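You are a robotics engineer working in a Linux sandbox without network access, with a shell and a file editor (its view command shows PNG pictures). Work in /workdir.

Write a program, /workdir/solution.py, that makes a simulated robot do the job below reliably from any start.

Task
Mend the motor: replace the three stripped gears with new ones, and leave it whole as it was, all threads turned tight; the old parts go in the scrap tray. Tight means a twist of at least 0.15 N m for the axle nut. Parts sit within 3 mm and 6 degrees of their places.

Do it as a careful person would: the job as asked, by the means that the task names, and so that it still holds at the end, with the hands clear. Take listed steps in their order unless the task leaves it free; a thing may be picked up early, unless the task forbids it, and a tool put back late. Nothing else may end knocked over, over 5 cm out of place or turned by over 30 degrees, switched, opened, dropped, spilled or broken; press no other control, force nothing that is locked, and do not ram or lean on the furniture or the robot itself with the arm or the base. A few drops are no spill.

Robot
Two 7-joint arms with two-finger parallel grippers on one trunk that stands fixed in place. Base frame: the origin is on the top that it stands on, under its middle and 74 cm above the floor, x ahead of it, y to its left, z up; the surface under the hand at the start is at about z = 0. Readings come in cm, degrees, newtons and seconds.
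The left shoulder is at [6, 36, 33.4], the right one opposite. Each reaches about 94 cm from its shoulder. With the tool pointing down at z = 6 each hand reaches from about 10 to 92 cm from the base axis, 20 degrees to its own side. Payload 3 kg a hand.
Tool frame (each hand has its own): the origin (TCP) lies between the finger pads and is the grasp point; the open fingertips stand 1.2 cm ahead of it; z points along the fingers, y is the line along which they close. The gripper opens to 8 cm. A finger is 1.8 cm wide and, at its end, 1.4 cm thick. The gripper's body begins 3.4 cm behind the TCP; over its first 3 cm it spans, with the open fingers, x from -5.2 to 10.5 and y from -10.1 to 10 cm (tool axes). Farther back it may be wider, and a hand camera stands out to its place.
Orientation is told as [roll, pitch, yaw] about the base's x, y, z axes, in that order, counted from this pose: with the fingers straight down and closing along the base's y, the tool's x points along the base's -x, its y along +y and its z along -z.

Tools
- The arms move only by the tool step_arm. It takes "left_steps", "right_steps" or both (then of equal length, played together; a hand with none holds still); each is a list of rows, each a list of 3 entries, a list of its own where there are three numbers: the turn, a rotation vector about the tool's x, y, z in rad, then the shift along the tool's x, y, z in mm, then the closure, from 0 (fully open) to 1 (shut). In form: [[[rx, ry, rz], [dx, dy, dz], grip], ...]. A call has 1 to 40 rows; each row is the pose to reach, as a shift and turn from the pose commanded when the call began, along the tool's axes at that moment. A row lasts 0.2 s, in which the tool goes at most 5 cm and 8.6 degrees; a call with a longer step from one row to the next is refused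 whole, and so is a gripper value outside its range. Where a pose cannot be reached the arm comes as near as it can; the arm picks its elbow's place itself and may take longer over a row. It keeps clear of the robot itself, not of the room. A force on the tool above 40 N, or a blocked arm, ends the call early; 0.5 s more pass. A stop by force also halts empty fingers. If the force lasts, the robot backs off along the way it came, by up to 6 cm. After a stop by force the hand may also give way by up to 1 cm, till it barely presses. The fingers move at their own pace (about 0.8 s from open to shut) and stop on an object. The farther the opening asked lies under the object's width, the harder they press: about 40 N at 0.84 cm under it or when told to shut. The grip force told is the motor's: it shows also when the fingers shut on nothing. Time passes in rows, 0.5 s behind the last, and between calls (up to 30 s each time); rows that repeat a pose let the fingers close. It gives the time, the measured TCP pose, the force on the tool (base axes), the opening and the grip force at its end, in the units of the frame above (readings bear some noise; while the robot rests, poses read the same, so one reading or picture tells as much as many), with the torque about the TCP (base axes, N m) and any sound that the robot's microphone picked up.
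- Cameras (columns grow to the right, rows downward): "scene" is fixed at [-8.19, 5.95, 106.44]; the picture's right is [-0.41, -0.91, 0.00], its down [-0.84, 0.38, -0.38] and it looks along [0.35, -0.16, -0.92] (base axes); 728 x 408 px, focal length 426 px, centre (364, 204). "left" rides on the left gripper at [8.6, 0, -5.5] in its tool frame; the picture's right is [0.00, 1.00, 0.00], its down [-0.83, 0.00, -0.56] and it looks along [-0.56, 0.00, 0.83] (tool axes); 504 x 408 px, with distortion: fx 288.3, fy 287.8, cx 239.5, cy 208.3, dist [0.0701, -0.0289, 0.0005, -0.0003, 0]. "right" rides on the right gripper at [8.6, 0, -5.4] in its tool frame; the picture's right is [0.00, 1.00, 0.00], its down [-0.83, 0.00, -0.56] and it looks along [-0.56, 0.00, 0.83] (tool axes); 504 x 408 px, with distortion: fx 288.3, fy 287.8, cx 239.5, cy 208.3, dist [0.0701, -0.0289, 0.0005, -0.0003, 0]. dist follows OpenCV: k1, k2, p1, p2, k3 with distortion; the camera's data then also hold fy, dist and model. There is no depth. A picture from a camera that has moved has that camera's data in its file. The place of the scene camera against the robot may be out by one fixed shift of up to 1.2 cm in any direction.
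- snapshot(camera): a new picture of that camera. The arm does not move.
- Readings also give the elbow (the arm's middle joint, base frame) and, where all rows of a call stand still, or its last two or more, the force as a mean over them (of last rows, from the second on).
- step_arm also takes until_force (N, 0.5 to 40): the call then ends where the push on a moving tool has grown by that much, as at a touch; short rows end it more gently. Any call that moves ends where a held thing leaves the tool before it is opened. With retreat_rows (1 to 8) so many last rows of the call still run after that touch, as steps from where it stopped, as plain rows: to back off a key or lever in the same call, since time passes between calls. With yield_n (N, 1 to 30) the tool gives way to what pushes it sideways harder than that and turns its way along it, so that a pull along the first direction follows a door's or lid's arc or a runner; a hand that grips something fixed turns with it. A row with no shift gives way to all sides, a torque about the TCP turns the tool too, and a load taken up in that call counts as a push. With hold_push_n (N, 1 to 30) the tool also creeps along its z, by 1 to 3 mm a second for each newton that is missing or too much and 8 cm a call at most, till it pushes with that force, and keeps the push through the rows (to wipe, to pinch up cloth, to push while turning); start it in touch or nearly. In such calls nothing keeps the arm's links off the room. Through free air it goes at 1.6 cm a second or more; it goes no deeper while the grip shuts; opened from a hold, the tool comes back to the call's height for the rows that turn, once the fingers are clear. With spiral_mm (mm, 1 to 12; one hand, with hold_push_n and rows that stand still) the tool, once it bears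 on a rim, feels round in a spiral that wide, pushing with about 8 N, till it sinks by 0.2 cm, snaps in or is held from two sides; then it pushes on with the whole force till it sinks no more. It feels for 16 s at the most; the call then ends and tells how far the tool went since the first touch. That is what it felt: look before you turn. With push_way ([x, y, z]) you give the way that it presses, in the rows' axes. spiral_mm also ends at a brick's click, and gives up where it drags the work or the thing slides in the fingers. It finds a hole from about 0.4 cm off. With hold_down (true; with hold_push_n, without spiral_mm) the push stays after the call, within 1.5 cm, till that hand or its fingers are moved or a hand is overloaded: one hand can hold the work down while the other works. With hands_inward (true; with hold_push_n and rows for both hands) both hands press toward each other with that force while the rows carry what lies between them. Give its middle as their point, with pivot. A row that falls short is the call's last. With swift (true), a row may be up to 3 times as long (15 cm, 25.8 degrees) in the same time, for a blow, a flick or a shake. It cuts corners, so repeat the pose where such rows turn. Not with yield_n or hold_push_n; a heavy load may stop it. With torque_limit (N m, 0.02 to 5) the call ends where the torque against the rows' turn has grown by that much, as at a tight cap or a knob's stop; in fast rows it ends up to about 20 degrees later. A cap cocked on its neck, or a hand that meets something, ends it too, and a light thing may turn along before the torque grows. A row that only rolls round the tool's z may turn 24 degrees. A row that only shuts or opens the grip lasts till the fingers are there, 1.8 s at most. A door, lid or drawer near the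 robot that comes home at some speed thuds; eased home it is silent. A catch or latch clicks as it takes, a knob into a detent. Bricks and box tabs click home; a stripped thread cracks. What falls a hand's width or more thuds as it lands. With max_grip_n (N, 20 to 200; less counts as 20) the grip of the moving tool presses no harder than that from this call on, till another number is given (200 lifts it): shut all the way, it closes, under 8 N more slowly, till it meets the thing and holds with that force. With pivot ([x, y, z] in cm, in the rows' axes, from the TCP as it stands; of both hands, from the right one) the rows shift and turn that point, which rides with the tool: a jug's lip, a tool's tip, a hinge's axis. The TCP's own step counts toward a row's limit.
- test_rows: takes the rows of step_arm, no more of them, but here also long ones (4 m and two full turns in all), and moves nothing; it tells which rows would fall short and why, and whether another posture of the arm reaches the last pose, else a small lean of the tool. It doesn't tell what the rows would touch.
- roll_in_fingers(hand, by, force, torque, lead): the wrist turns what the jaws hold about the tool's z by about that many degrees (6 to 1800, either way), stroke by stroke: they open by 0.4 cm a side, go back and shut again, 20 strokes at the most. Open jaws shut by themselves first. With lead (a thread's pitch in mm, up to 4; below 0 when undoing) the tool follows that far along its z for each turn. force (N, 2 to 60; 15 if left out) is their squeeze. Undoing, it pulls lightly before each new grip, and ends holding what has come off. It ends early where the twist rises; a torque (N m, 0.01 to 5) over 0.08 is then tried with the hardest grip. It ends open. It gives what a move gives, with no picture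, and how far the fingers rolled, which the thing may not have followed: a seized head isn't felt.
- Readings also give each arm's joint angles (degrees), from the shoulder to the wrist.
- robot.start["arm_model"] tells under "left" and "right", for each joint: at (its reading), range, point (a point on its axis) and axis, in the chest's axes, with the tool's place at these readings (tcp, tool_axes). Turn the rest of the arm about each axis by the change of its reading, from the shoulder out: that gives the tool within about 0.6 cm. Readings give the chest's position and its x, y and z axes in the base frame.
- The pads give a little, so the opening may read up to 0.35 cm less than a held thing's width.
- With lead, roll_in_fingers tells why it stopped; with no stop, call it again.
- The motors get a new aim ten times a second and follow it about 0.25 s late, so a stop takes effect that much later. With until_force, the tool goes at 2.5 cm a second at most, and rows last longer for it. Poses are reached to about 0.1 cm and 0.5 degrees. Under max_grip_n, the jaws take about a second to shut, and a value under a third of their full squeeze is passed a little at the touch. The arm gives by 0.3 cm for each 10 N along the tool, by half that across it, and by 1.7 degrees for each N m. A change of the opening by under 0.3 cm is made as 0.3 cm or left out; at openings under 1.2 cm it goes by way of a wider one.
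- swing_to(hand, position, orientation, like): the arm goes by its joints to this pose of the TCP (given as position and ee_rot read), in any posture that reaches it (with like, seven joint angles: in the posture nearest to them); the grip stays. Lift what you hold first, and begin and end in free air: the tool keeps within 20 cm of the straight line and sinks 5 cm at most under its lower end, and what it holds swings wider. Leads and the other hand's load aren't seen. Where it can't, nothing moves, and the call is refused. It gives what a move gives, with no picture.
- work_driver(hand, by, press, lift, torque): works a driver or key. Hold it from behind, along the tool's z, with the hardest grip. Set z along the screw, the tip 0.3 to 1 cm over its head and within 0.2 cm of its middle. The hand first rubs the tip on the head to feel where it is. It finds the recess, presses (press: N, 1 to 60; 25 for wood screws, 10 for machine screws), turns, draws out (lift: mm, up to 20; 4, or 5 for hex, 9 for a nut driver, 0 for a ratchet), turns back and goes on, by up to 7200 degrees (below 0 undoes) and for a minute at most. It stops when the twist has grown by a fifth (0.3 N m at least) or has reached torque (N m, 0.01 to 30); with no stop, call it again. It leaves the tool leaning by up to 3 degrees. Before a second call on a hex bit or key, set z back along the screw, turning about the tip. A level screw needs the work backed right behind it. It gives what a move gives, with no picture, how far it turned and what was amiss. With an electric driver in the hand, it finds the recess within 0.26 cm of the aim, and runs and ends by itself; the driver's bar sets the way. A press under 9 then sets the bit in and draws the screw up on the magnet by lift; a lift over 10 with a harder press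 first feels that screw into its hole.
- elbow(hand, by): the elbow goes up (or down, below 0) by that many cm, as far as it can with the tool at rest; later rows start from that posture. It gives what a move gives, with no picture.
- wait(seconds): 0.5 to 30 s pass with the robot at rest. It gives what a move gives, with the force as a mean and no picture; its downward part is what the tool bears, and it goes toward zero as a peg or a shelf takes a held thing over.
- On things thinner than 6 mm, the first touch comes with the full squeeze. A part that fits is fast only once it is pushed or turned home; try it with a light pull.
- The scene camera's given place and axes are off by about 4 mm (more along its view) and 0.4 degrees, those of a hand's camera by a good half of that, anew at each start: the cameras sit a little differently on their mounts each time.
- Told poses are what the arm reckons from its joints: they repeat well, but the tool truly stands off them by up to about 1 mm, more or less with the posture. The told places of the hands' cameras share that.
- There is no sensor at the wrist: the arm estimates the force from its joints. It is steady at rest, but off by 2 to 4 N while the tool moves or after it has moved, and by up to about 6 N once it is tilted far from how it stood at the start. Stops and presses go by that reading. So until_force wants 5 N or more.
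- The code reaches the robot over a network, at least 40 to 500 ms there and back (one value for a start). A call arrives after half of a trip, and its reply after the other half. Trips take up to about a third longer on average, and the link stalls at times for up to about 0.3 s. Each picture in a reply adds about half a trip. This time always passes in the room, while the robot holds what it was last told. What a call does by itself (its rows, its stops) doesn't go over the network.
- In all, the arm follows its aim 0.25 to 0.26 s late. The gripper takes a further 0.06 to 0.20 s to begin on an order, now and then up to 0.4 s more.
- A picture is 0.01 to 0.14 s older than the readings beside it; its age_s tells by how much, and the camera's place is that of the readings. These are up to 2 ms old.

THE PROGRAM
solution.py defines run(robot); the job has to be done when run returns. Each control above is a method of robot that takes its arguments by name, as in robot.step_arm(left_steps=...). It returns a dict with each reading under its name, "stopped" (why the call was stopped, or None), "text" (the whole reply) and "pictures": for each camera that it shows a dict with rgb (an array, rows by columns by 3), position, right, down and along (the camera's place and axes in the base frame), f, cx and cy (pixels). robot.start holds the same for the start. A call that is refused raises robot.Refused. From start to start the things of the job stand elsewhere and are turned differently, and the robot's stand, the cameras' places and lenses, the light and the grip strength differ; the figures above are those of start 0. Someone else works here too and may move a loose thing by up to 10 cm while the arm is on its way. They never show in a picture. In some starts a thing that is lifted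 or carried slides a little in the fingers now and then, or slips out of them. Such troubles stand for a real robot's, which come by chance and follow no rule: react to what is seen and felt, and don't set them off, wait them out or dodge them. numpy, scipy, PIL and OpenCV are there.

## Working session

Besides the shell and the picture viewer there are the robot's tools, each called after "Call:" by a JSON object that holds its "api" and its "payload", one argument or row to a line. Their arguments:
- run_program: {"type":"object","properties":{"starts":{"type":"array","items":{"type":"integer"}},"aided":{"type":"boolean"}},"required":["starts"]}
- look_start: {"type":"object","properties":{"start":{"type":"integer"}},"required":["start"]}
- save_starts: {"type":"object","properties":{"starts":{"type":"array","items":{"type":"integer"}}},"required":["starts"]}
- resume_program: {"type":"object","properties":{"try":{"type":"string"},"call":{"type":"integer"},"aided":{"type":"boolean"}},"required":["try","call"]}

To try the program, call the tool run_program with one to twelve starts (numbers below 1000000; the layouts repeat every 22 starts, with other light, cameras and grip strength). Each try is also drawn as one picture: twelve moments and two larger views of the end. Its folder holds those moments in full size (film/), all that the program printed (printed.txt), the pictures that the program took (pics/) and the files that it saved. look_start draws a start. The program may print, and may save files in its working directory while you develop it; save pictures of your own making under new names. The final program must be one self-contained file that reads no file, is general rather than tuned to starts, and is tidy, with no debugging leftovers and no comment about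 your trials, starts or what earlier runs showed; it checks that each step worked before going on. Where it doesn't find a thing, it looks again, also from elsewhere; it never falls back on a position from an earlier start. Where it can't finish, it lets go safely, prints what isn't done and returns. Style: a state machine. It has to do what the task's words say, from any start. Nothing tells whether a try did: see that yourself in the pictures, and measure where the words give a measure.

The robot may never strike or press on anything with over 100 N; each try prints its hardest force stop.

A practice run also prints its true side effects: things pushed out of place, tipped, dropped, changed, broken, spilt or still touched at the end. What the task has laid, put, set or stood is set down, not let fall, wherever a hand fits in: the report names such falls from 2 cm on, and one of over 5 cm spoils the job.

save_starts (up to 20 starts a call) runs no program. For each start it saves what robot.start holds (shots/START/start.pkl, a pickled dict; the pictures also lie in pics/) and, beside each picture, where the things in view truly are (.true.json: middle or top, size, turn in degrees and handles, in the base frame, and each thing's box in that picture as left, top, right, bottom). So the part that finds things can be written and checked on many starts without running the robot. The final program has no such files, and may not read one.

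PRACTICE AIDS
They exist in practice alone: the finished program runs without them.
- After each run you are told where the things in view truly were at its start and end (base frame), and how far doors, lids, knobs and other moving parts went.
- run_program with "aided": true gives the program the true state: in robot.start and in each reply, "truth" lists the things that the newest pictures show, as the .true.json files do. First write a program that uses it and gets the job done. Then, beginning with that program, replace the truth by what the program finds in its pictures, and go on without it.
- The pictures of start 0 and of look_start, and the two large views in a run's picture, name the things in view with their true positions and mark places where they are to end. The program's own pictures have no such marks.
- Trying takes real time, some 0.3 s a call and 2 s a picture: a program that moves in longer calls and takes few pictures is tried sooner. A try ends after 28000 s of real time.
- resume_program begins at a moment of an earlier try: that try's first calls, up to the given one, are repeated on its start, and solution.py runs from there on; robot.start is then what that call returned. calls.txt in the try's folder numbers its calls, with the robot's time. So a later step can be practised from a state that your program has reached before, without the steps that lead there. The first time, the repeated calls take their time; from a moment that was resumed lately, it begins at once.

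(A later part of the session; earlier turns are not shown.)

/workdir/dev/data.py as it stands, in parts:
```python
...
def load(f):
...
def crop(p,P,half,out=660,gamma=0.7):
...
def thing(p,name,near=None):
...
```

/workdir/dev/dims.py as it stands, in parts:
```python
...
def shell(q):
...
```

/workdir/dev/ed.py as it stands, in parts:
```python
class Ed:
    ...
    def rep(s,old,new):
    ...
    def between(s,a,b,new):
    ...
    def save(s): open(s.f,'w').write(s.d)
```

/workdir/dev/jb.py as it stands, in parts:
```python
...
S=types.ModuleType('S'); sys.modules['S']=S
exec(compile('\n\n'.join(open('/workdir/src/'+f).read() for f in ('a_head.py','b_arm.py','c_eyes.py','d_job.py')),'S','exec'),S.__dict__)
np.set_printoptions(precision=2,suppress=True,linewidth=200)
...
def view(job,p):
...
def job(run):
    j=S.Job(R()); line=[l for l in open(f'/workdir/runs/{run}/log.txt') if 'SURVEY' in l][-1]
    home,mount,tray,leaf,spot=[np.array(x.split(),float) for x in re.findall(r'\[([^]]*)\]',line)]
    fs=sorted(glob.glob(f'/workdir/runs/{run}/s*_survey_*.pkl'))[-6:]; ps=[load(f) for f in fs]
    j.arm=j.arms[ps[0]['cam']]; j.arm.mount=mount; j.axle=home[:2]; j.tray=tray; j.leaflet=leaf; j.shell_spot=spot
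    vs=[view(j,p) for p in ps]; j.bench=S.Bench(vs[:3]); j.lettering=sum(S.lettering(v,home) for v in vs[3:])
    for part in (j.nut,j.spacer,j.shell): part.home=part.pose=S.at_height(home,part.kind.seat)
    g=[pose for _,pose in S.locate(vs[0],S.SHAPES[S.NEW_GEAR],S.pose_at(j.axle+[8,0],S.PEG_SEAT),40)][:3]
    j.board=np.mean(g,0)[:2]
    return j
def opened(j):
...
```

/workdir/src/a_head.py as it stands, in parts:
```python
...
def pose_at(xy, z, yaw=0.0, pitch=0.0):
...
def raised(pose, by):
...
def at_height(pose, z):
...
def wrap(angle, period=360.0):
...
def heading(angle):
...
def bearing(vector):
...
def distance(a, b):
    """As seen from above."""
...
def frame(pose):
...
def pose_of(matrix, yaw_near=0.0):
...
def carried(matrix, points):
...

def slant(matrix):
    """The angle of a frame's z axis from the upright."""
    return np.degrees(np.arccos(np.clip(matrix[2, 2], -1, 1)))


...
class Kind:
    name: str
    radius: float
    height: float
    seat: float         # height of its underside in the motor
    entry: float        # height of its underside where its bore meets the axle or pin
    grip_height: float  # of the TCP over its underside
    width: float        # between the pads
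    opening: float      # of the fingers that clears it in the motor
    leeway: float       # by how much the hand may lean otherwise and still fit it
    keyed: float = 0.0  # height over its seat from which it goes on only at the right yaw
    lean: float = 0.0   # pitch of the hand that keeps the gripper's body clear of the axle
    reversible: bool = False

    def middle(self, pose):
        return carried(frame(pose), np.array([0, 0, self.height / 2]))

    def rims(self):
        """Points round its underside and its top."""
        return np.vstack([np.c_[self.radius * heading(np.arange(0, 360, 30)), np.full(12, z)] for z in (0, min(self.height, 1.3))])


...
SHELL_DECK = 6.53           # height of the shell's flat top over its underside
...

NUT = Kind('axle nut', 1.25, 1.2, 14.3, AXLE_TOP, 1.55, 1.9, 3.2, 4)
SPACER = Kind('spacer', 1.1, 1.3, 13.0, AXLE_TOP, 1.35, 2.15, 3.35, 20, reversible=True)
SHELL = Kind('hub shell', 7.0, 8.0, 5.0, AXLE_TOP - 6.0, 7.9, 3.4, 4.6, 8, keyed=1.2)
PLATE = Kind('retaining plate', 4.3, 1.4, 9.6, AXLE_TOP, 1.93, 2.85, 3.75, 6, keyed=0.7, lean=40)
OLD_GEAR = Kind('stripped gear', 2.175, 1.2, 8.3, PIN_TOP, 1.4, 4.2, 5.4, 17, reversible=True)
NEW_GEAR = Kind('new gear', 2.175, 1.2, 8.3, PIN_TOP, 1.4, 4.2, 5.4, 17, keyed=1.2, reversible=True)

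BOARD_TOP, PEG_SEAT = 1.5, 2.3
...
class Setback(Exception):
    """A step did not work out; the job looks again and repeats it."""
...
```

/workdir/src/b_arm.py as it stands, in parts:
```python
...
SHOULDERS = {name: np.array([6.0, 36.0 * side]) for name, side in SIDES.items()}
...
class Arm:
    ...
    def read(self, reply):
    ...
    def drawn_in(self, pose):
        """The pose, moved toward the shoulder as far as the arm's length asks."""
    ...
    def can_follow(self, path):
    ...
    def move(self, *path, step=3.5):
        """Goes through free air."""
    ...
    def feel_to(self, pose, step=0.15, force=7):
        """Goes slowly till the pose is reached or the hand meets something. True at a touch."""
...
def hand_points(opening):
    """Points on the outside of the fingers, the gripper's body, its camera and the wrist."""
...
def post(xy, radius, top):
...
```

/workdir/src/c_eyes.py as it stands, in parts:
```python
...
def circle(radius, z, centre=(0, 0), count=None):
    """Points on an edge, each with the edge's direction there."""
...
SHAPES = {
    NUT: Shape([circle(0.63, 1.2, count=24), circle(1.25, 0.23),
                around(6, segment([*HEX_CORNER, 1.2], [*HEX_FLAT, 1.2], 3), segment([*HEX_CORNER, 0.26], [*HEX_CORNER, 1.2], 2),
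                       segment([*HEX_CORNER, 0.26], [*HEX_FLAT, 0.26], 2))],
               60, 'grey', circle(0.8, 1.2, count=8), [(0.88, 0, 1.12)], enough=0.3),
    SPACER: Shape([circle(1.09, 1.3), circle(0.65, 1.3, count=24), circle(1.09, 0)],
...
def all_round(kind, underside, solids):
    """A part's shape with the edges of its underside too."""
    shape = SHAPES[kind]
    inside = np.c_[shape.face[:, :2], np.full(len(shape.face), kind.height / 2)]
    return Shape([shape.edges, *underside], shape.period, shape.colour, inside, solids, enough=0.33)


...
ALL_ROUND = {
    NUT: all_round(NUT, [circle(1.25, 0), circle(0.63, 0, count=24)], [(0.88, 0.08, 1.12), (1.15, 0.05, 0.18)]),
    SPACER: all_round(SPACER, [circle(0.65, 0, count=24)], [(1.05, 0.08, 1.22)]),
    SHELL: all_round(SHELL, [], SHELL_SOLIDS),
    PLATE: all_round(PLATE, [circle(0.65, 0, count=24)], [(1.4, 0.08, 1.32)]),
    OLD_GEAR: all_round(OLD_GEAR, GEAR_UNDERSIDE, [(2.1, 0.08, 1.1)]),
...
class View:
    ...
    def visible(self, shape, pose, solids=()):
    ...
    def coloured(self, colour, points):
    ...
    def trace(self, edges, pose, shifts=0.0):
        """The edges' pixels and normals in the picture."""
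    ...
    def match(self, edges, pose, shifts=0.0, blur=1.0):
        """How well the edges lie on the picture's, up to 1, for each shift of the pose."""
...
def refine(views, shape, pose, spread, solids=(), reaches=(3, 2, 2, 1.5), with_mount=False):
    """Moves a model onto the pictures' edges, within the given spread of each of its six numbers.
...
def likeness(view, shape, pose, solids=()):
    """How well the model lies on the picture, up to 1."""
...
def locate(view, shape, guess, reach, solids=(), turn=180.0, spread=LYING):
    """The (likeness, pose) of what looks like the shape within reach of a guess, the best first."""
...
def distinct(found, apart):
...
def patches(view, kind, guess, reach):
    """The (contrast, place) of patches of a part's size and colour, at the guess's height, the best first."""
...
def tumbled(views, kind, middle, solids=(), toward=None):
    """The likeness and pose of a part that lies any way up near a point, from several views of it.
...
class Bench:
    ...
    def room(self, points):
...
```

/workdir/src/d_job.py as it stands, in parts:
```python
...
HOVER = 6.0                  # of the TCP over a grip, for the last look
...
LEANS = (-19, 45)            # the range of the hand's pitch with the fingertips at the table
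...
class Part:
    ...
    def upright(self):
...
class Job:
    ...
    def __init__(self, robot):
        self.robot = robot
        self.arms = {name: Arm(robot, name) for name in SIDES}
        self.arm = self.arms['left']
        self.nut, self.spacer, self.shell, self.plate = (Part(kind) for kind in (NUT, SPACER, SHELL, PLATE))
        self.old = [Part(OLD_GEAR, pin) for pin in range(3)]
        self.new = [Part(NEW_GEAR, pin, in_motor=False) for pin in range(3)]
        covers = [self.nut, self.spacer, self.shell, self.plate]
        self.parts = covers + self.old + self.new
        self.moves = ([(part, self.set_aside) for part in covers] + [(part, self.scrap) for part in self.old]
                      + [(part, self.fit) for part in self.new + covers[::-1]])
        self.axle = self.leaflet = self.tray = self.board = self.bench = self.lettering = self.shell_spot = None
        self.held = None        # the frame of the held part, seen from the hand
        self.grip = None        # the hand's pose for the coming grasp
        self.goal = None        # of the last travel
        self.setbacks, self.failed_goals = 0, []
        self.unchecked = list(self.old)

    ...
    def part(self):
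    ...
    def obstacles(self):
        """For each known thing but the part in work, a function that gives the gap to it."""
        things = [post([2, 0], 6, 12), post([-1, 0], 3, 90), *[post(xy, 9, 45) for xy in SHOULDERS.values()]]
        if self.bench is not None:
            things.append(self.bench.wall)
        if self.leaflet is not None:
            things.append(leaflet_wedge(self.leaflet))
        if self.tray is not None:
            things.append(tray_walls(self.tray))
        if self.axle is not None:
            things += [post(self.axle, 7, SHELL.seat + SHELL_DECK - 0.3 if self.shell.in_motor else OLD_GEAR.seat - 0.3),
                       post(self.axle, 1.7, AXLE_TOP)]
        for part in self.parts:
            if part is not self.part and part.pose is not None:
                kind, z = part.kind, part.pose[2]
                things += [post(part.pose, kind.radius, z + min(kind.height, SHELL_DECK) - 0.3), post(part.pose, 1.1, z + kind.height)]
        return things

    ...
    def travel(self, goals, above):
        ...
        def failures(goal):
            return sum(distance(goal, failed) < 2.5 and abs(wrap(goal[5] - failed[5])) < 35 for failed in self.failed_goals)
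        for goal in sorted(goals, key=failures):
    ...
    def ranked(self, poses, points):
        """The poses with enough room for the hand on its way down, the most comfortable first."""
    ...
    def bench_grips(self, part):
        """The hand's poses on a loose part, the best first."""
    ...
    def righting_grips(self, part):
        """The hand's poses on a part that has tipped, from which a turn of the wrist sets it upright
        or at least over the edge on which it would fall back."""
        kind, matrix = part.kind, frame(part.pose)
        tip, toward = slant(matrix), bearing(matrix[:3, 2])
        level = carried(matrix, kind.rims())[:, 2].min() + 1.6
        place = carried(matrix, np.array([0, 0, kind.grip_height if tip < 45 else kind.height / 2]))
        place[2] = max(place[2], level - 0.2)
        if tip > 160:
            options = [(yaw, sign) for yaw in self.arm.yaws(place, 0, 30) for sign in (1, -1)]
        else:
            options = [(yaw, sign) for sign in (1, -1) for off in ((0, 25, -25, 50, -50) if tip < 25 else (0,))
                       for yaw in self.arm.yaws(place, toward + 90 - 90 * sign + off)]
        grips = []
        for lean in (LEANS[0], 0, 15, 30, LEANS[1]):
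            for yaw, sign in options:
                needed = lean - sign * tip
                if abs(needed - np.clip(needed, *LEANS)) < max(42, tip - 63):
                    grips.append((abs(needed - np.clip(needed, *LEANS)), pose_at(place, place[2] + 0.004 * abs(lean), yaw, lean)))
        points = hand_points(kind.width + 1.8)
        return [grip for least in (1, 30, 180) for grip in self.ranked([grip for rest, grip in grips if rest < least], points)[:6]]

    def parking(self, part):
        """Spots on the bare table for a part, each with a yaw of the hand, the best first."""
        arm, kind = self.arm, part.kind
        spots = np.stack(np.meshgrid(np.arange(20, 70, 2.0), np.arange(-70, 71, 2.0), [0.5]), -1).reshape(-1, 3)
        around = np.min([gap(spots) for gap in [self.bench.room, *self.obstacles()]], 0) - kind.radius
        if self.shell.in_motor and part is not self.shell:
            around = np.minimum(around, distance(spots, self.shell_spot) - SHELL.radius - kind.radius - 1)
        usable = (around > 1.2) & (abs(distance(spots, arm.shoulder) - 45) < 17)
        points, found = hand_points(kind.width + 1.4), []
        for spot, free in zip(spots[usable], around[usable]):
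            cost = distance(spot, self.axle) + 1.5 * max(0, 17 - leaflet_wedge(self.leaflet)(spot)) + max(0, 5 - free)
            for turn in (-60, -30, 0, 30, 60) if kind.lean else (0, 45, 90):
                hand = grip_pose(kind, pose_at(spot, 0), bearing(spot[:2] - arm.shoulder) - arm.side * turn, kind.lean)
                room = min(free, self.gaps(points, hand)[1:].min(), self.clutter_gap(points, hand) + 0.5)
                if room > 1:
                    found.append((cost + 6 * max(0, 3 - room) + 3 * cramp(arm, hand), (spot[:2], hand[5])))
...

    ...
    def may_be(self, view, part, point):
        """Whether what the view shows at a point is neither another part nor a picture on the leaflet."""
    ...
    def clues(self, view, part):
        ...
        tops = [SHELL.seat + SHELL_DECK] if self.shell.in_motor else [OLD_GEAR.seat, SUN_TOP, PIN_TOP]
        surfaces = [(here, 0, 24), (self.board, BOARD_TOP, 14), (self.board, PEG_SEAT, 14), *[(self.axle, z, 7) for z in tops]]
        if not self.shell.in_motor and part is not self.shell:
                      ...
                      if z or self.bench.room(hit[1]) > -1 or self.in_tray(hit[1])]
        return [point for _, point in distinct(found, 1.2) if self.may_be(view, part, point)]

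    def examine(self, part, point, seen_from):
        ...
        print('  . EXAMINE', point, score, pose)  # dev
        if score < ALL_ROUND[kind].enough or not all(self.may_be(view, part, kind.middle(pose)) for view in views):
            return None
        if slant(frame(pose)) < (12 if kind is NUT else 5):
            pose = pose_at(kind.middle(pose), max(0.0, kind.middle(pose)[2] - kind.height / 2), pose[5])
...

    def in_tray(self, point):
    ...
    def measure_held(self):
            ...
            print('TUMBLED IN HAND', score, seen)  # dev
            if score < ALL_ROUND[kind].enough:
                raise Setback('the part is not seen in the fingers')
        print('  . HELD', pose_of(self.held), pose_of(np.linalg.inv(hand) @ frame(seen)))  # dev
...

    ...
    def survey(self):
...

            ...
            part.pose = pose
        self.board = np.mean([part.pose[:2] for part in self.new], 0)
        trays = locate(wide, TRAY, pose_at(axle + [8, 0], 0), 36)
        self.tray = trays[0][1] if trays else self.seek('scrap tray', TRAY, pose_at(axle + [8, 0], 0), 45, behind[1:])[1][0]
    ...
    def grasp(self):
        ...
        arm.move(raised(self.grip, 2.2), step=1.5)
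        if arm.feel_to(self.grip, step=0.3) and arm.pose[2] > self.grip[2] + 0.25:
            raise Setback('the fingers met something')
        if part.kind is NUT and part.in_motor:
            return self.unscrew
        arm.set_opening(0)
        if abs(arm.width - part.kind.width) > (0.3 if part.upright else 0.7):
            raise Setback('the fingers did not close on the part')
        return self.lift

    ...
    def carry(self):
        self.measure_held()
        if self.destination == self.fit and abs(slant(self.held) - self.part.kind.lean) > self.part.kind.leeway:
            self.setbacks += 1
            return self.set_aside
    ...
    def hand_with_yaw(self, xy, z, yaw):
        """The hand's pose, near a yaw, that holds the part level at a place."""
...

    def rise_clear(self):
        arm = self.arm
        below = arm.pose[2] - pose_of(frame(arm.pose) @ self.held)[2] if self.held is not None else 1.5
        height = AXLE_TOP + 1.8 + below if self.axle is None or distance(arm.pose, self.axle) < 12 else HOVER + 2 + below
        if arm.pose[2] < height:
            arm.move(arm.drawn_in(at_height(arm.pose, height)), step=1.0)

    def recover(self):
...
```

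View /tmp/m.png

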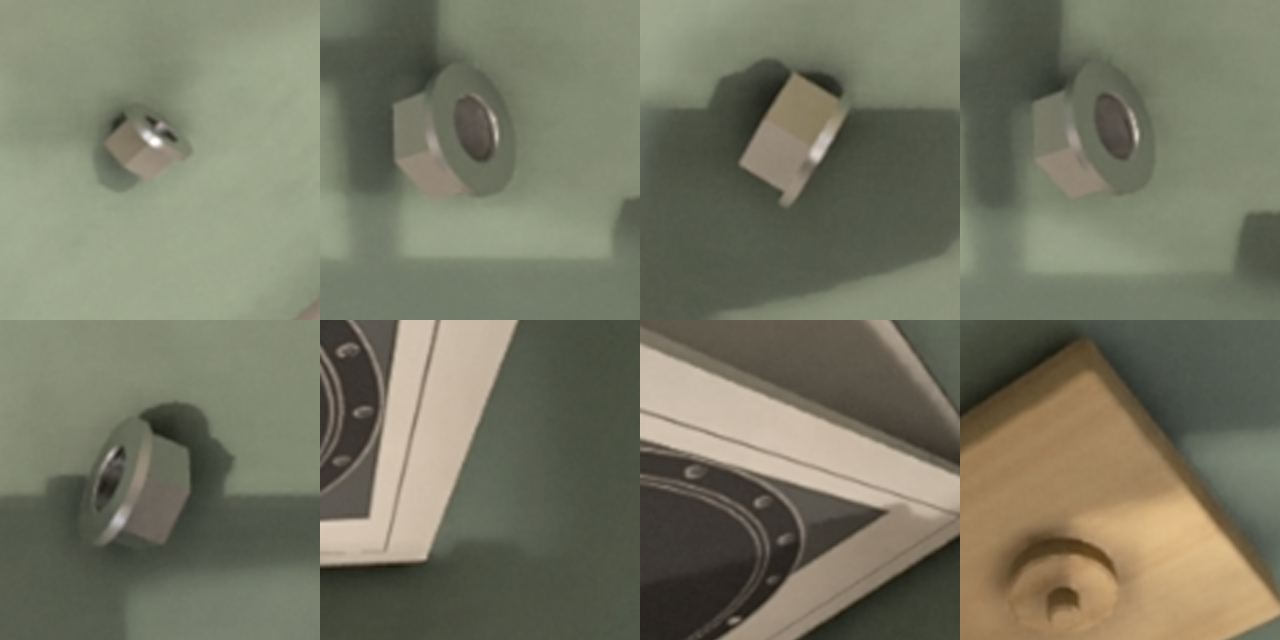

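```bash
cd /workdir/dev && cat > t13.py <<'P'
from jb import *
import os
def cases(run):
    L=open(f'/workdir/runs/{run}/log.txt').read().split('\n'); pics=[]
    for l in L:
        if l.startswith('   pic'): pics.append(l.split()[1])
        if 'EXAMINE' in l:
            a=re.findall(r'\[([^]]*)\]',l); yield pics[-2:],np.array(a[0].split(),float),float(l.split(']')[1].split()[0]),np.array(a[1].split(),float)
K={'axle':(S.NUT,'axle nut'),'spacer':(S.SPACER,'axle spacer'),'hub':(S.SHELL,'hub shell'),'retaining':(S.PLATE,'retaining plate'),'stripped':(S.OLD_GEAR,'stripped gear'),'new':(S.NEW_GEAR,'planet gear')}
def bins(v,shape,pose,solids=()):
    e=v.visible(shape,pose,solids)
    if not len(e): return np.zeros(3)
    _,n=v.trace(e,pose); b=(S.bearing(n)%180//60).astype(int)%3
    return np.array([v.match(e[b==k],pose) if (b==k).any() else 0 for k in range(3)])
if __name__=='__main__':
  for d in sorted(glob.glob('/workdir/runs/02[4-8]*')):
    run=os.path.basename(d); cs=list(cases(run))
    if not cs: continue
    j=job(run)
    for pics,pt,score,pose in cs:
        kind,name=K[pics[0].split('_')[-1]]; ps=[load(f'{d}/{p}') for p in pics]; vs=[view(j,p) for p in ps]
        mid=kind.middle(pose); ts=[t for p in ps for t in (p['truth'] or []) if t['name']==name]
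        err=min([np.linalg.norm(np.array(t['centre'])-mid) for t in ts]+[99])
        sh=S.ALL_ROUND[kind]; B=np.array([bins(v,sh,pose) for v in vs]); col=[v.coloured(sh.colour,S.carried(S.frame(pose),sh.face)).mean() for v in vs]
        low=S.carried(S.frame(pose),kind.rims())[:,2].min()
        if err<1 or score>0.25: print(run[-3:],kind.name[:8],f'err {err:4.1f} sc {score:.2f} slant {S.slant(S.frame(pose)):3.0f} low {low:4.1f}',B.ravel(),np.array(col),f'min {B.min(1).mean():.2f}')
P
python t13.py; grep -h -o '"name": "gear board"[^}]*' ../shots/0/pics/000_scene.true.json
```

```text
145 axle nut err  0.1 sc 0.50 slant   1 low  0.0 [0.18 0.34 0.08 0.09 0.29 0.09] [0.98 0.92] min 0.09
147 hub shel err  0.0 sc 0.66 slant   0 low  0.0 [0.46 0.46 0.48 0.43 0.62 0.51] [1. 1.] min 0.45
147 retainin err 99.0 sc 0.25 slant  21 low  1.3 [0.29 0.36 0.23 0.12 0.16 0.15] [1. 1.] min 0.18
147 retainin err 99.0 sc 0.27 slant  15 low  0.8 [0.24 0.16 0.27 0.24 0.34 0.22] [1.   0.98] min 0.19
148 spacer err  0.1 sc 0.76 slant   1 low -0.0 [0.47 0.52 0.16 0.7  0.78 0.58] [1. 1.] min 0.37
148 hub shel err  0.3 sc 0.11 slant 175 low  5.8 [ 0.51  0.59  0.37 -0.02  0.29  0.21] [0.88 0.88] min 0.18
148 hub shel err  0.5 sc 0.12 slant 179 low  7.1 [0.7  0.66 0.23 0.45 0.19 0.27] [0.9 1. ] min 0.21
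148 hub shel err  0.2 sc 0.14 slant 179 low  6.8 [0.64 0.69 0.35 0.33 0.75 0.41] [0.92 1.  ] min 0.34
148 hub shel err  0.2 sc 0.12 slant 179 low  6.8 [0.76 0.73 0.34 0.69 0.56 0.2 ] [1.   0.96] min 0.27
149 axle nut err  0.1 sc 0.40 slant   2 low -0.0 [0.21 0.33 0.09 0.13 0.3  0.11] [0.62 0.76] min 0.10
150 axle nut err  0.8 sc 0.29 slant  51 low -0.3 [-0.3   0.59  0.01  0.01  0.23  0.23] [0.92 0.89] min -0.15
150 axle nut err 29.7 sc 0.31 slant 177 low  0.2 [ 0.7   0.73  0.5  -0.01 -0.21  0.12] [0.85 0.95] min 0.15
150 axle nut err 46.6 sc 0.46 slant  52 low -0.3 [0.07 0.6  0.47 0.04 0.55 0.02] [1. 1.] min 0.04
157 new gear err  0.7 sc 0.26 slant  13 low  1.0 [ 0.21  0.28  0.13  0.01  0.01 -0.08] [1. 1.] min 0.03
157 new gear err  0.1 sc 0.82 slant   6 low  1.8 [0.32 0.18 0.15 0.4  0.1  0.21] [1. 1.] min 0.13
157 hub shel err  0.1 sc 0.60 slant   0 low -0.0 [0.11 0.37 0.23 0.1  0.35 0.28] [1.   0.93] min 0.10
157 stripped err  0.4 sc 0.65 slant   4 low  0.6 [0.17 0.11 0.17 0.19 0.16 0.16] [1. 1.] min 0.13
158 stripped err  0.3 sc 0.73 slant   1 low  0.7 [0.53 0.77 0.77 0.75 0.58 0.56] [1. 1.] min 0.54
159 retainin err  0.9 sc 0.82 slant   1 low  0.0 [0.42 0.29 0.63 0.53 0.39 0.53] [1. 1.] min 0.34
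159 stripped err  0.1 sc 0.78 slant   1 low  0.4 [0.31 0.33 0.56 0.3  0.09 0.44] [1. 1.] min 0.20
160 stripped err  0.2 sc 0.77 slant   1 low  0.5 [0.07 0.11 0.08 0.04 0.16 0.11] [0.98 1.  ] min 0.06
161 stripped err  0.3 sc 0.76 slant   2 low  0.6 [ 0.03  0.11  0.03 -0.07  0.04  0.02] [0.78 0.84] min -0.02
163 stripped err  0.2 sc 0.77 slant   2 low  0.5 [0.29 0.22 0.12 0.14 0.13 0.1 ] [0.89 0.96] min 0.11
171 axle nut err  0.1 sc 0.48 slant 105 low -0.2 [-0.07 -0.04  0.33 -0.04  0.31 -0.05] [0.5 1. ] min -0.06
171 axle nut err  0.1 sc 0.31 slant 107 low -0.3 [-0.1  -0.01  0.35  0.28 -0.05  0.16] [0.5  0.38] min -0.07
171 axle nut err 36.7 sc 0.28 slant 102 low -1.2 [ 0.28 -0.01 -0.3  -0.07  0.29 -0.19] [1.  0.5] min -0.24
171 axle nut err 34.7 sc 0.25 slant 103 low -1.1 [-0.02  0.23 -0.16  0.28 -0.26 -0.01] [0.63 1.  ] min -0.21
171 axle nut err 74.3 sc 0.38 slant 102 low -0.7 [ 0.25 -0.3  -0.32  0.4  -0.26  0.17] [1. 1.] min -0.29
171 axle nut err 74.8 sc 0.28 slant  53 low -1.5 [-0.06  0.78 -0.6   0.25 -0.04 -0.51] [0.57 0.59] min -0.56
171 axle nut err 73.2 sc 0.39 slant 105 low  3.9 [-0.3   0.57  0.54  0.35 -0.25  0.45] [1. 1.] min -0.27
171 axle nut err 72.9 sc 0.39 slant  95 low  0.0 [-0.02  0.24 -0.11 -0.09  0.19  0.86] [1. 1.] min -0.10
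171 axle nut err 91.6 sc 0.35 slant  93 low -0.5 [ 0.32  0.31 -0.37 -0.13  0.23  0.41] [1.   0.79] min -0.25
171 axle nut err 65.1 sc 0.38 slant 102 low  2.5 [ 0.07 -0.32  0.57 -0.3   0.05  0.47] [1. 1.] min -0.31
171 axle nut err 72.4 sc 0.43 slant  32 low  3.3 [-0.32  0.58  0.56  0.04  0.29 -0.04] [1.   0.88] min -0.18
171 axle nut err 72.2 sc 0.39 slant 107 low -1.2 [ 0.35 -0.17  0.33 -0.43  0.57  0.37] [1. 1.] min -0.30
179 axle nut err  0.1 sc 0.48 slant   1 low -0.1 [0.15 0.4  0.1  0.15 0.36 0.12] [0.8  0.72] min 0.11
184 retainin err  0.8 sc 0.84 slant   1 low -0.0 [0.14 0.43 0.16 0.18 0.49 0.16] [1. 1.] min 0.15
```

```bash
cd /workdir/dev && python - <<'P'
s=open('jb.py').read()
s=s.replace("j.arm.mount=mount;","j.arm.mount=mount; j.arm.camera_place=np.mean([S.carried(np.linalg.inv(S.frame(np.r_[p['tcp'],p['ee']])),np.array(p['position'])) for p in ps],0);")
open('jb.py','w').write(s)
P
python t13.py | grep -v "strip\|hub\|retai"; python - <<'P'
import json
d=json.load(open('/workdir/shots/0/pics/000_scene.true.json'))
print([(t['name'],t.get('size'),t.get('centre',t.get('top'))) for t in d['things']])
P
```

```text
145 axle nut err  0.1 sc 0.50 slant   1 low  0.0 [0.05 0.61 0.47 0.1  0.48 0.33] [0.82 0.86] min 0.08
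148 spacer err  0.1 sc 0.76 slant   1 low -0.0 [0.48 0.52 0.39 0.73 0.71 0.79] [1. 1.] min 0.55
149 axle nut err  0.1 sc 0.40 slant   2 low -0.0 [0.38 0.31 0.19 0.44 0.43 0.29] [0.81 0.77] min 0.24
150 axle nut err  0.8 sc 0.29 slant  51 low -0.3 [ 0.11  0.49 -0.12 -0.08  0.1   0.07] [0.88 0.8 ] min -0.10
150 axle nut err 29.7 sc 0.31 slant 177 low  0.2 [ 0.75  0.74  0.5   0.09 -0.2   0.22] [0.93 0.75] min 0.15
150 axle nut err 46.6 sc 0.46 slant  52 low -0.3 [-0.01  0.57  0.34 -0.05  0.43 -0.18] [1.   0.78] min -0.09
157 new gear err  0.7 sc 0.26 slant  13 low  1.0 [0.2  0.41 0.26 0.13 0.15 0.11] [1. 1.] min 0.16
157 new gear err  0.1 sc 0.82 slant   6 low  1.8 [0.76 0.73 0.78 0.61 0.6  0.73] [1. 1.] min 0.66
171 axle nut err  0.1 sc 0.48 slant 105 low -0.2 [ 0.32  0.34  0.42  0.59 -0.54  0.09] [0.54 1.  ] min -0.11
171 axle nut err  0.1 sc 0.31 slant 107 low -0.3 [0.23 0.31 0.3  0.61 0.17 0.13] [0.54 0.51] min 0.18
171 axle nut err 36.7 sc 0.28 slant 102 low -1.2 [ 0.49 -0.01 -0.27 -0.04  0.3  -0.13] [1.   0.76] min -0.20
171 axle nut err 34.7 sc 0.25 slant 103 low -1.1 [-0.03  0.23 -0.11  0.44 -0.12 -0.23] [0.75 1.  ] min -0.17
171 axle nut err 74.3 sc 0.38 slant 102 low -0.7 [ 0.61 -0.23 -0.18  0.37 -0.25  0.36] [1. 1.] min -0.24
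171 axle nut err 74.8 sc 0.28 slant  53 low -1.5 [ 0.03  0.85 -0.52  0.27 -0.13 -0.41] [0.44 0.27] min -0.46
171 axle nut err 73.2 sc 0.39 slant 105 low  3.9 [-0.28  0.49  0.49  0.21 -0.17  0.41] [1. 1.] min -0.23
171 axle nut err 72.9 sc 0.39 slant  95 low  0.0 [-0.08  0.31 -0.07 -0.31  0.09  0.56] [1. 1.] min -0.19
171 axle nut err 91.6 sc 0.35 slant  93 low -0.5 [ 0.    0.47 -0.24 -0.2   0.19  0.31] [1. 1.] min -0.22
171 axle nut err 65.1 sc 0.38 slant 102 low  2.5 [ 0.53  0.05  0.72 -0.29  0.02  0.45] [1. 1.] min -0.12
171 axle nut err 72.4 sc 0.43 slant  32 low  3.3 [-0.33  0.51  0.76 -0.03  0.52  0.01] [1. 1.] min -0.18
171 axle nut err 72.2 sc 0.39 slant 107 low -1.2 [ 0.28 -0.26  0.18 -0.54  0.39  0.32] [1. 1.] min -0.40
179 axle nut err  0.1 sc 0.48 slant   1 low -0.1 [0.23 0.56 0.27 0.21 0.57 0.18] [0.88 0.75] min 0.21
[('planet gear', [4.3, 4.3, 1.2], [25.6, -20.7, 2.9]), ('planet gear', [4.3, 4.3, 1.2], [24.8, -28.2, 2.9]), ('planet gear', [4.3, 4.3, 1.2], [24.0, -35.6, 2.9]), ('hub shell', [13.9, 13.9, 8.0], [15.0, -8.0, 9.0]), ('axle nut', [2.5, 2.5, 1.2], [15.0, -8.0, 14.9]), ('mot scrap', [19.4, 12.4], [23.6, 16.8, 0.4]), ('hub motor leaflet', [42.0, 19.3, 26.5], [44.0, -8.0, 13.3]), ('white lead', None, [45.9, -56.0, 0.3]), ('yellow lead', None, [38.2, -57.6, 0.3]), ('green lead', None, [30.3, -57.5, 0.3]), ('white plug', [1.1, 1.1, 4.8], [43.9, -65.6, 0.6]), ('white plug', [1.1, 1.1, 4.8], [47.9, -65.6, 0.6]), ('yellow plug', [1.1, 1.1, 4.8], [40.1, -67.1, 0.6]), ('yellow plug', [1.1, 1.1, 4.8], [36.1, -67.1, 0.6]), ('green plug', [1.1, 1.1, 4.8], [32.3, -67.1, 0.6]), ('blue lead', None, [22.6, -57.6, 0.3])]
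```

```bash
cd /workdir && grep -v '^  # \|^   test' runs/026_start150/log.txt | awk '/CHAOS/{f=1} f' | head -24 | cut -c1-150; cd dev; cat > t12.py <<'P'
from t13 import *
ims=[]
for pics,pt,score,pose in list(cases('026_start150'))[:4]:
  for q in pics:
    p=load('/workdir/runs/026_start150/'+q); im,M=crop(p,pose[:3],80,out=320); ims.append(im); print(thing(p,'axle nut'))
cv2.imwrite('/tmp/m.png',np.vstack([np.hstack(ims[:4]),np.hstack(ims[4:])]))
P
python t12.py
```

```text
CHAOS drop
set_aside: the part has left the fingers
STATE recover axle nut
   pic s008_recover_axle (call 43)
STATE search axle nut
   pic s009_search_axle (call 47)
   pic s010_search_axle (call 50)
   pic s011_search_axle (call 53)
  . EXAMINE [24.83  3.19  0.6 ] 0.29172695874896726 [ 24.9    3.17   0.66  41.92 -32.07  39.18]
   pic s012_search_axle (call 56)
   pic s013_search_axle (call 59)
   pic s014_search_axle (call 62)
   pic s015_search_axle (call 65)
  . EXAMINE [ 24.58 -27.57   2.1 ] 0.312011912228329 [  25.86  -26.42    1.43 -177.63    1.23  -50.41]
   pic s016_search_axle (call 68)
   pic s017_search_axle (call 71)
   pic s018_search_axle (call 74)
  . EXAMINE [ 27.7  -41.95   2.1 ] 0.46327470895063017 [ 27.34 -42.72   0.64  35.14 -40.59  42.79]
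FOUND [ 27.34 -42.72   0.64  35.14 -40.59  42.79]
STATE reach_for_loose_part axle nut
reach_for_loose_part: a pose is out of reach
STATE recover axle nut
   pic s019_recover_axle (call 79)
STATE search axle nut
{'name': 'axle nut', 'centre': [24.8, 3.3, 0.6], 'size': [2.5, 2.5, 1.2], 'yaw': -61.0, 'tilt': 0, 'foot_top_z': [0.0, 1.2]}
{'name': 'axle nut', 'centre': [24.8, 3.3, 0.6], 'size': [2.5, 2.5, 1.2], 'yaw': -61.0, 'tilt': 0, 'foot_top_z': [0.0, 1.2]}
{'name': 'axle nut', 'centre': [24.8, 3.3, 0.6], 'size': [2.5, 2.5, 1.2], 'yaw': -61.0, 'tilt': 0, 'foot_top_z': [0.0, 1.2]}
{'name': 'axle nut', 'centre': [24.8, 3.3, 0.6], 'size': [2.5, 2.5, 1.2], 'yaw': -61.0, 'tilt': 0, 'foot_top_z': [0.0, 1.2]}
{'name': 'axle nut', 'centre': [24.8, 3.3, 0.6], 'size': [2.5, 2.5, 1.2], 'yaw': -61.0, 'tilt': 0, 'foot_top_z': [0.0, 1.2]}
{'name': 'axle nut', 'centre': [24.8, 3.3, 0.6], 'size': [2.5, 2.5, 1.2], 'yaw': -61.0, 'tilt': 0, 'foot_top_z': [0.0, 1.2]}Traceback (most recent call last):
  File "/workdir/dev/t12.py", line 6, in <module>
    cv2.imwrite('/tmp/m.png',np.vstack([np.hstack(ims[:4]),np.hstack(ims[4:])]))
                             ~~~~~~~~~^^^^^^^^^^^^^^^^^^^^^^^^^^^^^^^^^^^^^^^^^
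    return _nx.concatenate(arrs, 0, dtype=dtype, casting=casting)
           ~~~~~~~~~~~~~~~^^^^^^^^^^^^^^^^^^^^^^^^^^^^^^^^^^^^^^^
ValueError: all the input array dimensions except for the concatenation axis must match exactly, but along dimension 1, the array at index 0 has size 1280 and the array at index 1 has size 640
```

View /tmp/m.png

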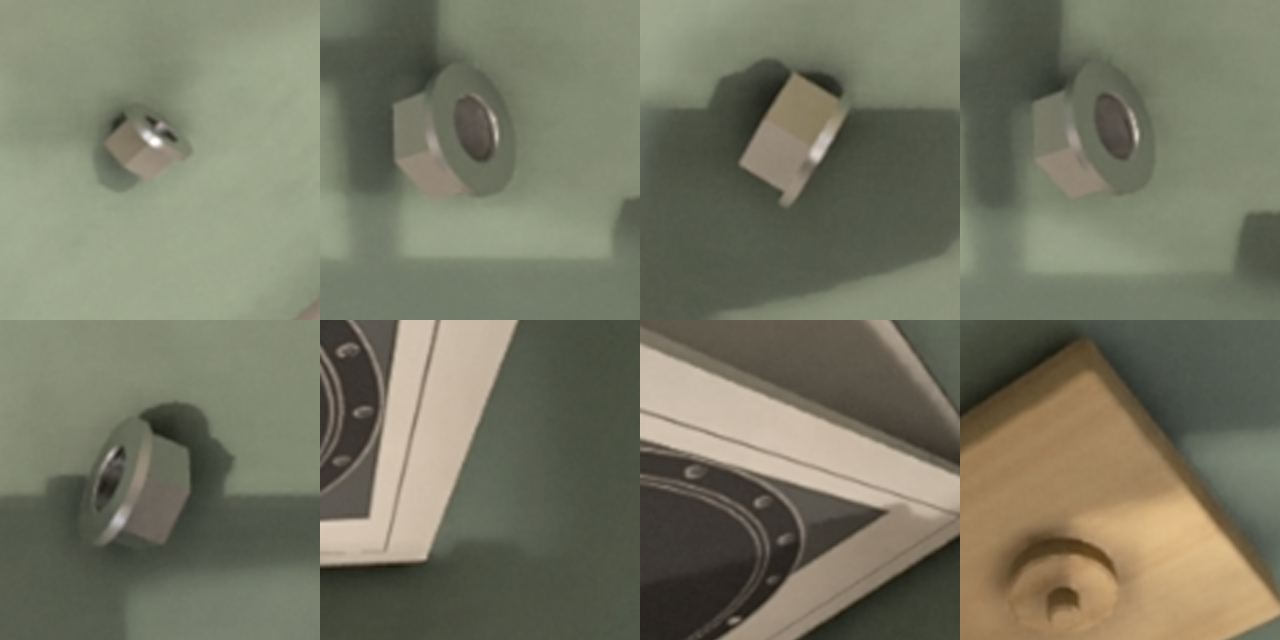

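```bash
cd /workdir/dev; cat > t12.py <<'P'
from t13 import *
def draw(v,shape,pose,half=70,out=320):
    im,M=crop(v.p,pose[:3],half,out=out)
    px=v.trace(v.visible(shape,pose),pose)[0]@M[:,:2].T+M[:,2]
    for x,y in px: cv2.circle(im,(int(x),int(y)),1,(0,255,255),-1)
    return im
if __name__=='__main__':
  ims=[]
  for run in ('026_start150','025_start145','026_start149','028_start179'):
    j=job(run); pics,pt,score,pose=list(cases(run))[0]
    vs=[view(j,load(f'/workdir/runs/{run}/'+q)) for q in pics]
    t=time.time(); sc,po=S.tumbled(vs,S.NUT,pt,[],toward=pt+[0,0,30]); print(run,score,pose,sc,po,time.time()-t)
    tr=thing(vs[0].p,'axle nut'); up=S.refine(vs,S.SHAPES[S.NUT],S.pose_at(tr['centre'],0,tr['yaw']),S.LYING)
    print('  upright',up,[S.likeness(v,S.ALL_ROUND[S.NUT],up) for v in vs],[S.likeness(v,S.SHAPES[S.NUT],up) for v in vs])
    ims+=[draw(v,S.ALL_ROUND[S.NUT],up) for v in vs]
  cv2.imwrite('/tmp/m.png',np.vstack([np.hstack(ims[:4]),np.hstack(ims[4:])]))
P
python t12.py
```

```text
026_start150 0.29172695874896726 [ 24.9    3.17   0.66  41.92 -32.07  39.18] 0.24209848227857134 [ 24.39   3.22   0.09  15.52  -8.72 146.38] 2.579035758972168
  upright [ 24.82   3.43  -0.     0.     0.   -61.24] [np.float64(-0.0005864309634827974), np.float64(0.3625806463220336)] [np.float64(-0.031314414570249895), np.float64(0.49151072080521924)]
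025_start145 0.49737052327639364 [ 55.04  41.     0.04   1.14  -0.81 109.28] 0.511517179312536 [ 55.12  41.11   0.11   0.26  -0.96 -71.63] 2.6895790100097656
  upright [55.17 41.1   0.   -0.    0.   19.68] [np.float64(0.36962360240803144), np.float64(0.30540814193570776)] [np.float64(0.36446479302358264), np.float64(0.3543366423870377)]
026_start149 0.4048547503709688 [  26.04   -0.02    0.03    1.48   -1.51 -105.13] 0.40254774105398833 [ 26.04  -0.03  -0.12  -0.05   0.08 132.47] 2.60845947265625
  upright [ 26.11  -0.03  -0.     0.     0.   -75.22] [np.float64(0.1739871715914163), np.float64(0.37316922842595623)] [np.float64(0.220881960020814), np.float64(0.46179718686608545)]
028_start179 0.4774434824167304 [ 28.01 -12.05  -0.05  -0.58   1.29  70.37] 0.4456638272250495 [ 27.88 -12.17  -0.03   8.22  -5.62 129.17] 3.0905117988586426
  upright [ 28.05 -12.1   -0.    -0.    -0.    99.36] [np.float64(0.31189931246841834), np.float64(0.23552681772413916)] [np.float64(0.3709768748995754), np.float64(0.33241048483944946)]
```

View /tmp/m.png

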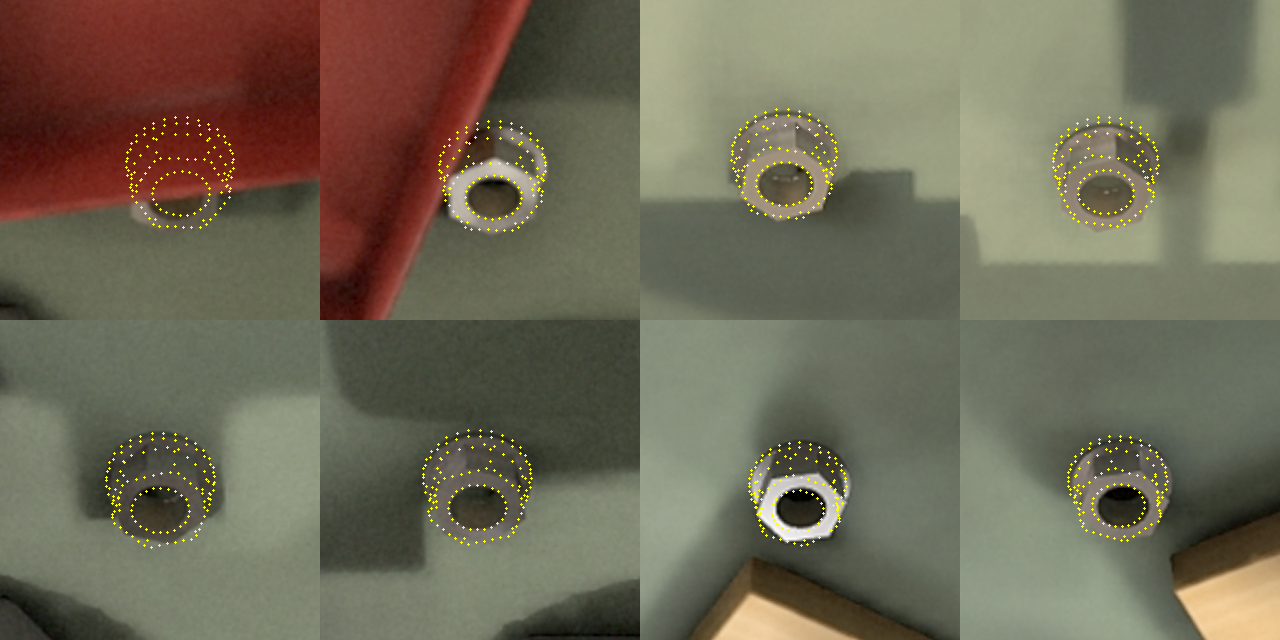

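```bash
cd /workdir && cp -r src src_v4 && cd dev && cat > e1.py <<'P'
from ed import Ed
a=Ed('a_head.py')
a.rep("    leeway: float       # by how much the hand may lean otherwise and still fit it\n","    leeway: tuple       # by how much less and more the hand may lean and still fit it\n")
a.rep("1.9, 3.2, 4)","1.9, 3.2, (-4, 4))")
a.rep("3.35, 20, reversible","3.35, (-21, 21), reversible")
a.rep("4.6, 8, keyed","4.6, (-8, 8), keyed")
a.rep("3.75, 6, keyed","3.75, (-6, 6), keyed")
a.rep("5.4, 17, reversible","5.4, (-4, 17), reversible")
a.rep("5.4, 17, keyed","5.4, (-4, 17), keyed")
a.rep('''def slant(matrix):''','''def leaned(pose, toward, by):
    """The pose with its top tipped toward a bearing."""
    matrix = frame(pose)
    matrix[:3, :3] = Rotation.from_rotvec(np.r_[by * heading(toward + 90), 0], degrees=True).as_matrix() @ matrix[:3, :3]
    return pose_of(matrix, pose[5])


def slant(matrix):''')
a.save()
c=Ed('c_eyes.py')
c.rep("inside, solids, enough=0.33)","inside, solids, enough=0.42)")
c.save()
d=Ed('d_job.py')
d.rep("things = [post([2, 0], 6, 12), post([-1, 0], 3, 90), *[post(xy, 9, 45) for xy in SHOULDERS.values()]]",
"things = [post([2, 0], 6, 12), post([-1, 0], 3, 90)]\n        things += [post(xy, radius, top) for xy in SHOULDERS.values() for radius, top in ((10.6, 14), (9.8, 45))]")
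d.rep("            return sum(distance(goal, failed) < 2.5 and abs(wrap(goal[5] - failed[5])) < 35 for failed in self.failed_goals)",
"            return sum(np.all(abs(wrap(goal - failed)) < [2.5, 2.5, 2.5, 10, 10, 35]) for failed in self.failed_goals)")
d.rep("self.axle = self.leaflet = self.tray = self.board = self.bench","self.axle = self.leaflet = self.tray = self.pegs = self.bench")
d.rep("        self.board = np.mean([part.pose[:2] for part in self.new], 0)\n","        self.pegs = [part.pose[:2] for part in self.new]\n")
d.between("        grips = []\n        for lean in (LEANS[0], 0, 15, 30, LEANS[1]):","    def parking",'''        grips = []
        for lean, (yaw, sign) in product((0, 15, 30, *LEANS), options):
            needed = lean - sign * tip
            grips.append((abs(needed - np.clip(needed, *LEANS)), pose_at(place, place[2] + 0.004 * abs(lean), yaw, lean)))
        points, limits = hand_points(kind.width + 1.8), (-1, 1, 25, 48, 62, 90, 120, 180)
        return [grip for low, high in zip(limits, limits[1:])
                for grip in self.ranked([grip for left, grip in grips if low < left <= high], points)[:5]]

''')
d.rep('''        """The hand's poses on a part that has tipped, from which a turn of the wrist sets it upright
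        or at least over the edge on which it would fall back."""''','''        """The hand's poses on a part that has tipped, first those from which a turn of the wrist brings it nearest to upright."""''')
d.between("        surfaces = [(here, 0, 24)","        return [point for _, point in distinct(found, 1.2)",'''        low = [(here, 0, 24), *[(peg, BOARD_TOP, 3.8) for peg in self.pegs]]
        high = [(peg, PEG_SEAT, 2) for peg in self.pegs] + [(self.axle, z, 7) for z in tops]
        if not self.shell.in_motor and part is not self.shell:
            high.append((self.shell.pose, SHELL_DECK, 6))
        found = [(1 + score, kind.middle(pose)) for xy, z, reach in low + high if distance(xy, here) < 24 + reach
                 for score, pose in locate(view, SHAPES[kind], pose_at(xy, z), reach)]
        if kind not in (SHELL, PLATE):
            found += [hit for xy, z, reach in low for hit in patches(view, kind, pose_at(xy, z + kind.height / 2), reach)
                      if z or self.bench.room(hit[1]) > -1 or self.in_tray(hit[1])]
''')
d.rep('''        if score < ALL_ROUND[kind].enough or not all(self.may_be(view, part, kind.middle(pose)) for view in views):
            return None
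''','''        lowest = carried(frame(pose), kind.rims())[:, 2].min()
        on_bare_table = self.bench.room(kind.middle(pose)) > kind.radius and lowest < 0.6
        if (score < ALL_ROUND[kind].enough * (0.6 if on_bare_table else 1) or lowest < -0.6
                or not all(self.may_be(view, part, kind.middle(pose)) for view in views)):
            return None
''')
d.rep("            if score < ALL_ROUND[kind].enough:\n                raise Setback('the part is not seen","            if score < 0.75 * ALL_ROUND[kind].enough:\n                raise Setback('the part is not seen")
d.rep('''        if arm.feel_to(self.grip, step=0.3) and arm.pose[2] > self.grip[2] + 0.25:
            raise Setback('the fingers met something')
''','''        arm.feel_to(self.grip, step=0.3)
        if arm.pose[2] > self.grip[2] + 0.25:
            raise Setback('the fingers do not get down to the part')
        if not arm.can_follow([raised(arm.pose, HOVER)]):
            raise Setback('the arm could not lift the part from there')
''')
d.rep('''        if abs(arm.width - part.kind.width) > (0.3 if part.upright else 0.7):
''','''        widest = part.kind.width if part.upright else min(part.kind.width + 0.6, 2 * part.kind.radius)
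        if not part.kind.width - 0.3 < arm.width < widest + 0.3:
''')
d.rep('''        if self.destination == self.fit and abs(slant(self.held) - self.part.kind.lean) > self.part.kind.leeway:
''','''        roll, pitch = self.hand_with_yaw(self.axle, 0, 0)[3:5] - [0, self.part.kind.lean]
        least, most = self.part.kind.leeway
        if self.destination == self.fit and not (least < pitch < most and abs(roll) < min(most, 8)):
''')
d.rep('''        if arm.pose[2] < height:
            arm.move(arm.drawn_in(at_height(arm.pose, height)), step=1.0)
''','''        if arm.pose[2] > height:
            return
        base = min(SHOULDERS.values(), key=lambda xy: distance(xy, arm.pose))
        starts = [leaned(arm.pose, bearing(arm.pose[:2] - base), by) for by in (0, 6, 12)]
        paths = [[start, arm.drawn_in(at_height(start, height))] for start in starts]
        arm.move(*next(filter(arm.can_follow, paths), paths[0]), step=1.0)
''')
d.rep('''    def rise_clear(self):
''','''    def rise_clear(self):
        """Goes straight up, leaning away from the robot's nearer base where that is in the way."""
''')
d.save()
P
python e1.py && sed -i 's/j.board=np.mean(g,0)\[:2\]/j.pegs=[x[:2] for x in g]/' jb.py && cat > t14.py <<'P'
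from jb import *
j=job('028_start170'); opened(j)
for xy in [(21.4,-35.7),(20.1,-28.9),(22.5,-36),(23,-37),(22,-29),(19,-27),(24,-36),(17,-36),(15,-25)]:
    p=j.new[2]; p.pose=S.pose_at(xy,2.3); j.moves=[(p,j.fit)]
    g=j.bench_grips(p); print(xy,round(float(S.distance(xy,[6,-36])),1),len(g),[tuple(np.round(x[4:]).astype(int).tolist()) for x in g[:6]])
j=job('028_start171'); opened(j); p=j.nut; p.pose=np.array([62.89,42.38,1.28,118.15,-55.88,-20.53]); j.moves=[(p,j.fit)]; j.shell.in_motor=True
print(S.bearing(S.frame(p.pose)[:3,2]),[tuple(np.round(x[4:]).astype(int).tolist()) for x in j.bench_grips(p)])
P
python t14.py
```

```text
(21.4, -35.7) 15.4 5 [(-19, -180), (-19, -165), (-19, -150), (-19, -195), (-19, -210)]
(20.1, -28.9) 15.8 7 [(-19, -150), (-19, -165), (-19, -120), (-19, -135), (-19, -180), (45, -285)]
(22.5, -36) 16.5 14 [(0, -150), (0, -210), (0, -165), (0, -195), (-19, -180), (-19, -165)]
(23, -37) 17.0 15 [(0, -150), (0, -165), (0, -210), (0, -195), (0, -180), (-19, -150)]
(22, -29) 17.5 16 [(0, -135), (0, -180), (0, -120), (0, -165), (0, -150), (0, -195)]
(19, -27) 15.8 8 [(-19, -150), (-19, -135), (-19, -120), (-19, -165), (-19, -180), (-19, -105)]
(24, -36) 18.0 15 [(0, -150), (0, -165), (0, -180), (0, -195), (0, -210), (-19, -150)]
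(17, -36) 11.0 0 []
(15, -25) 14.2 0 []
-86.63822006939502 []
```

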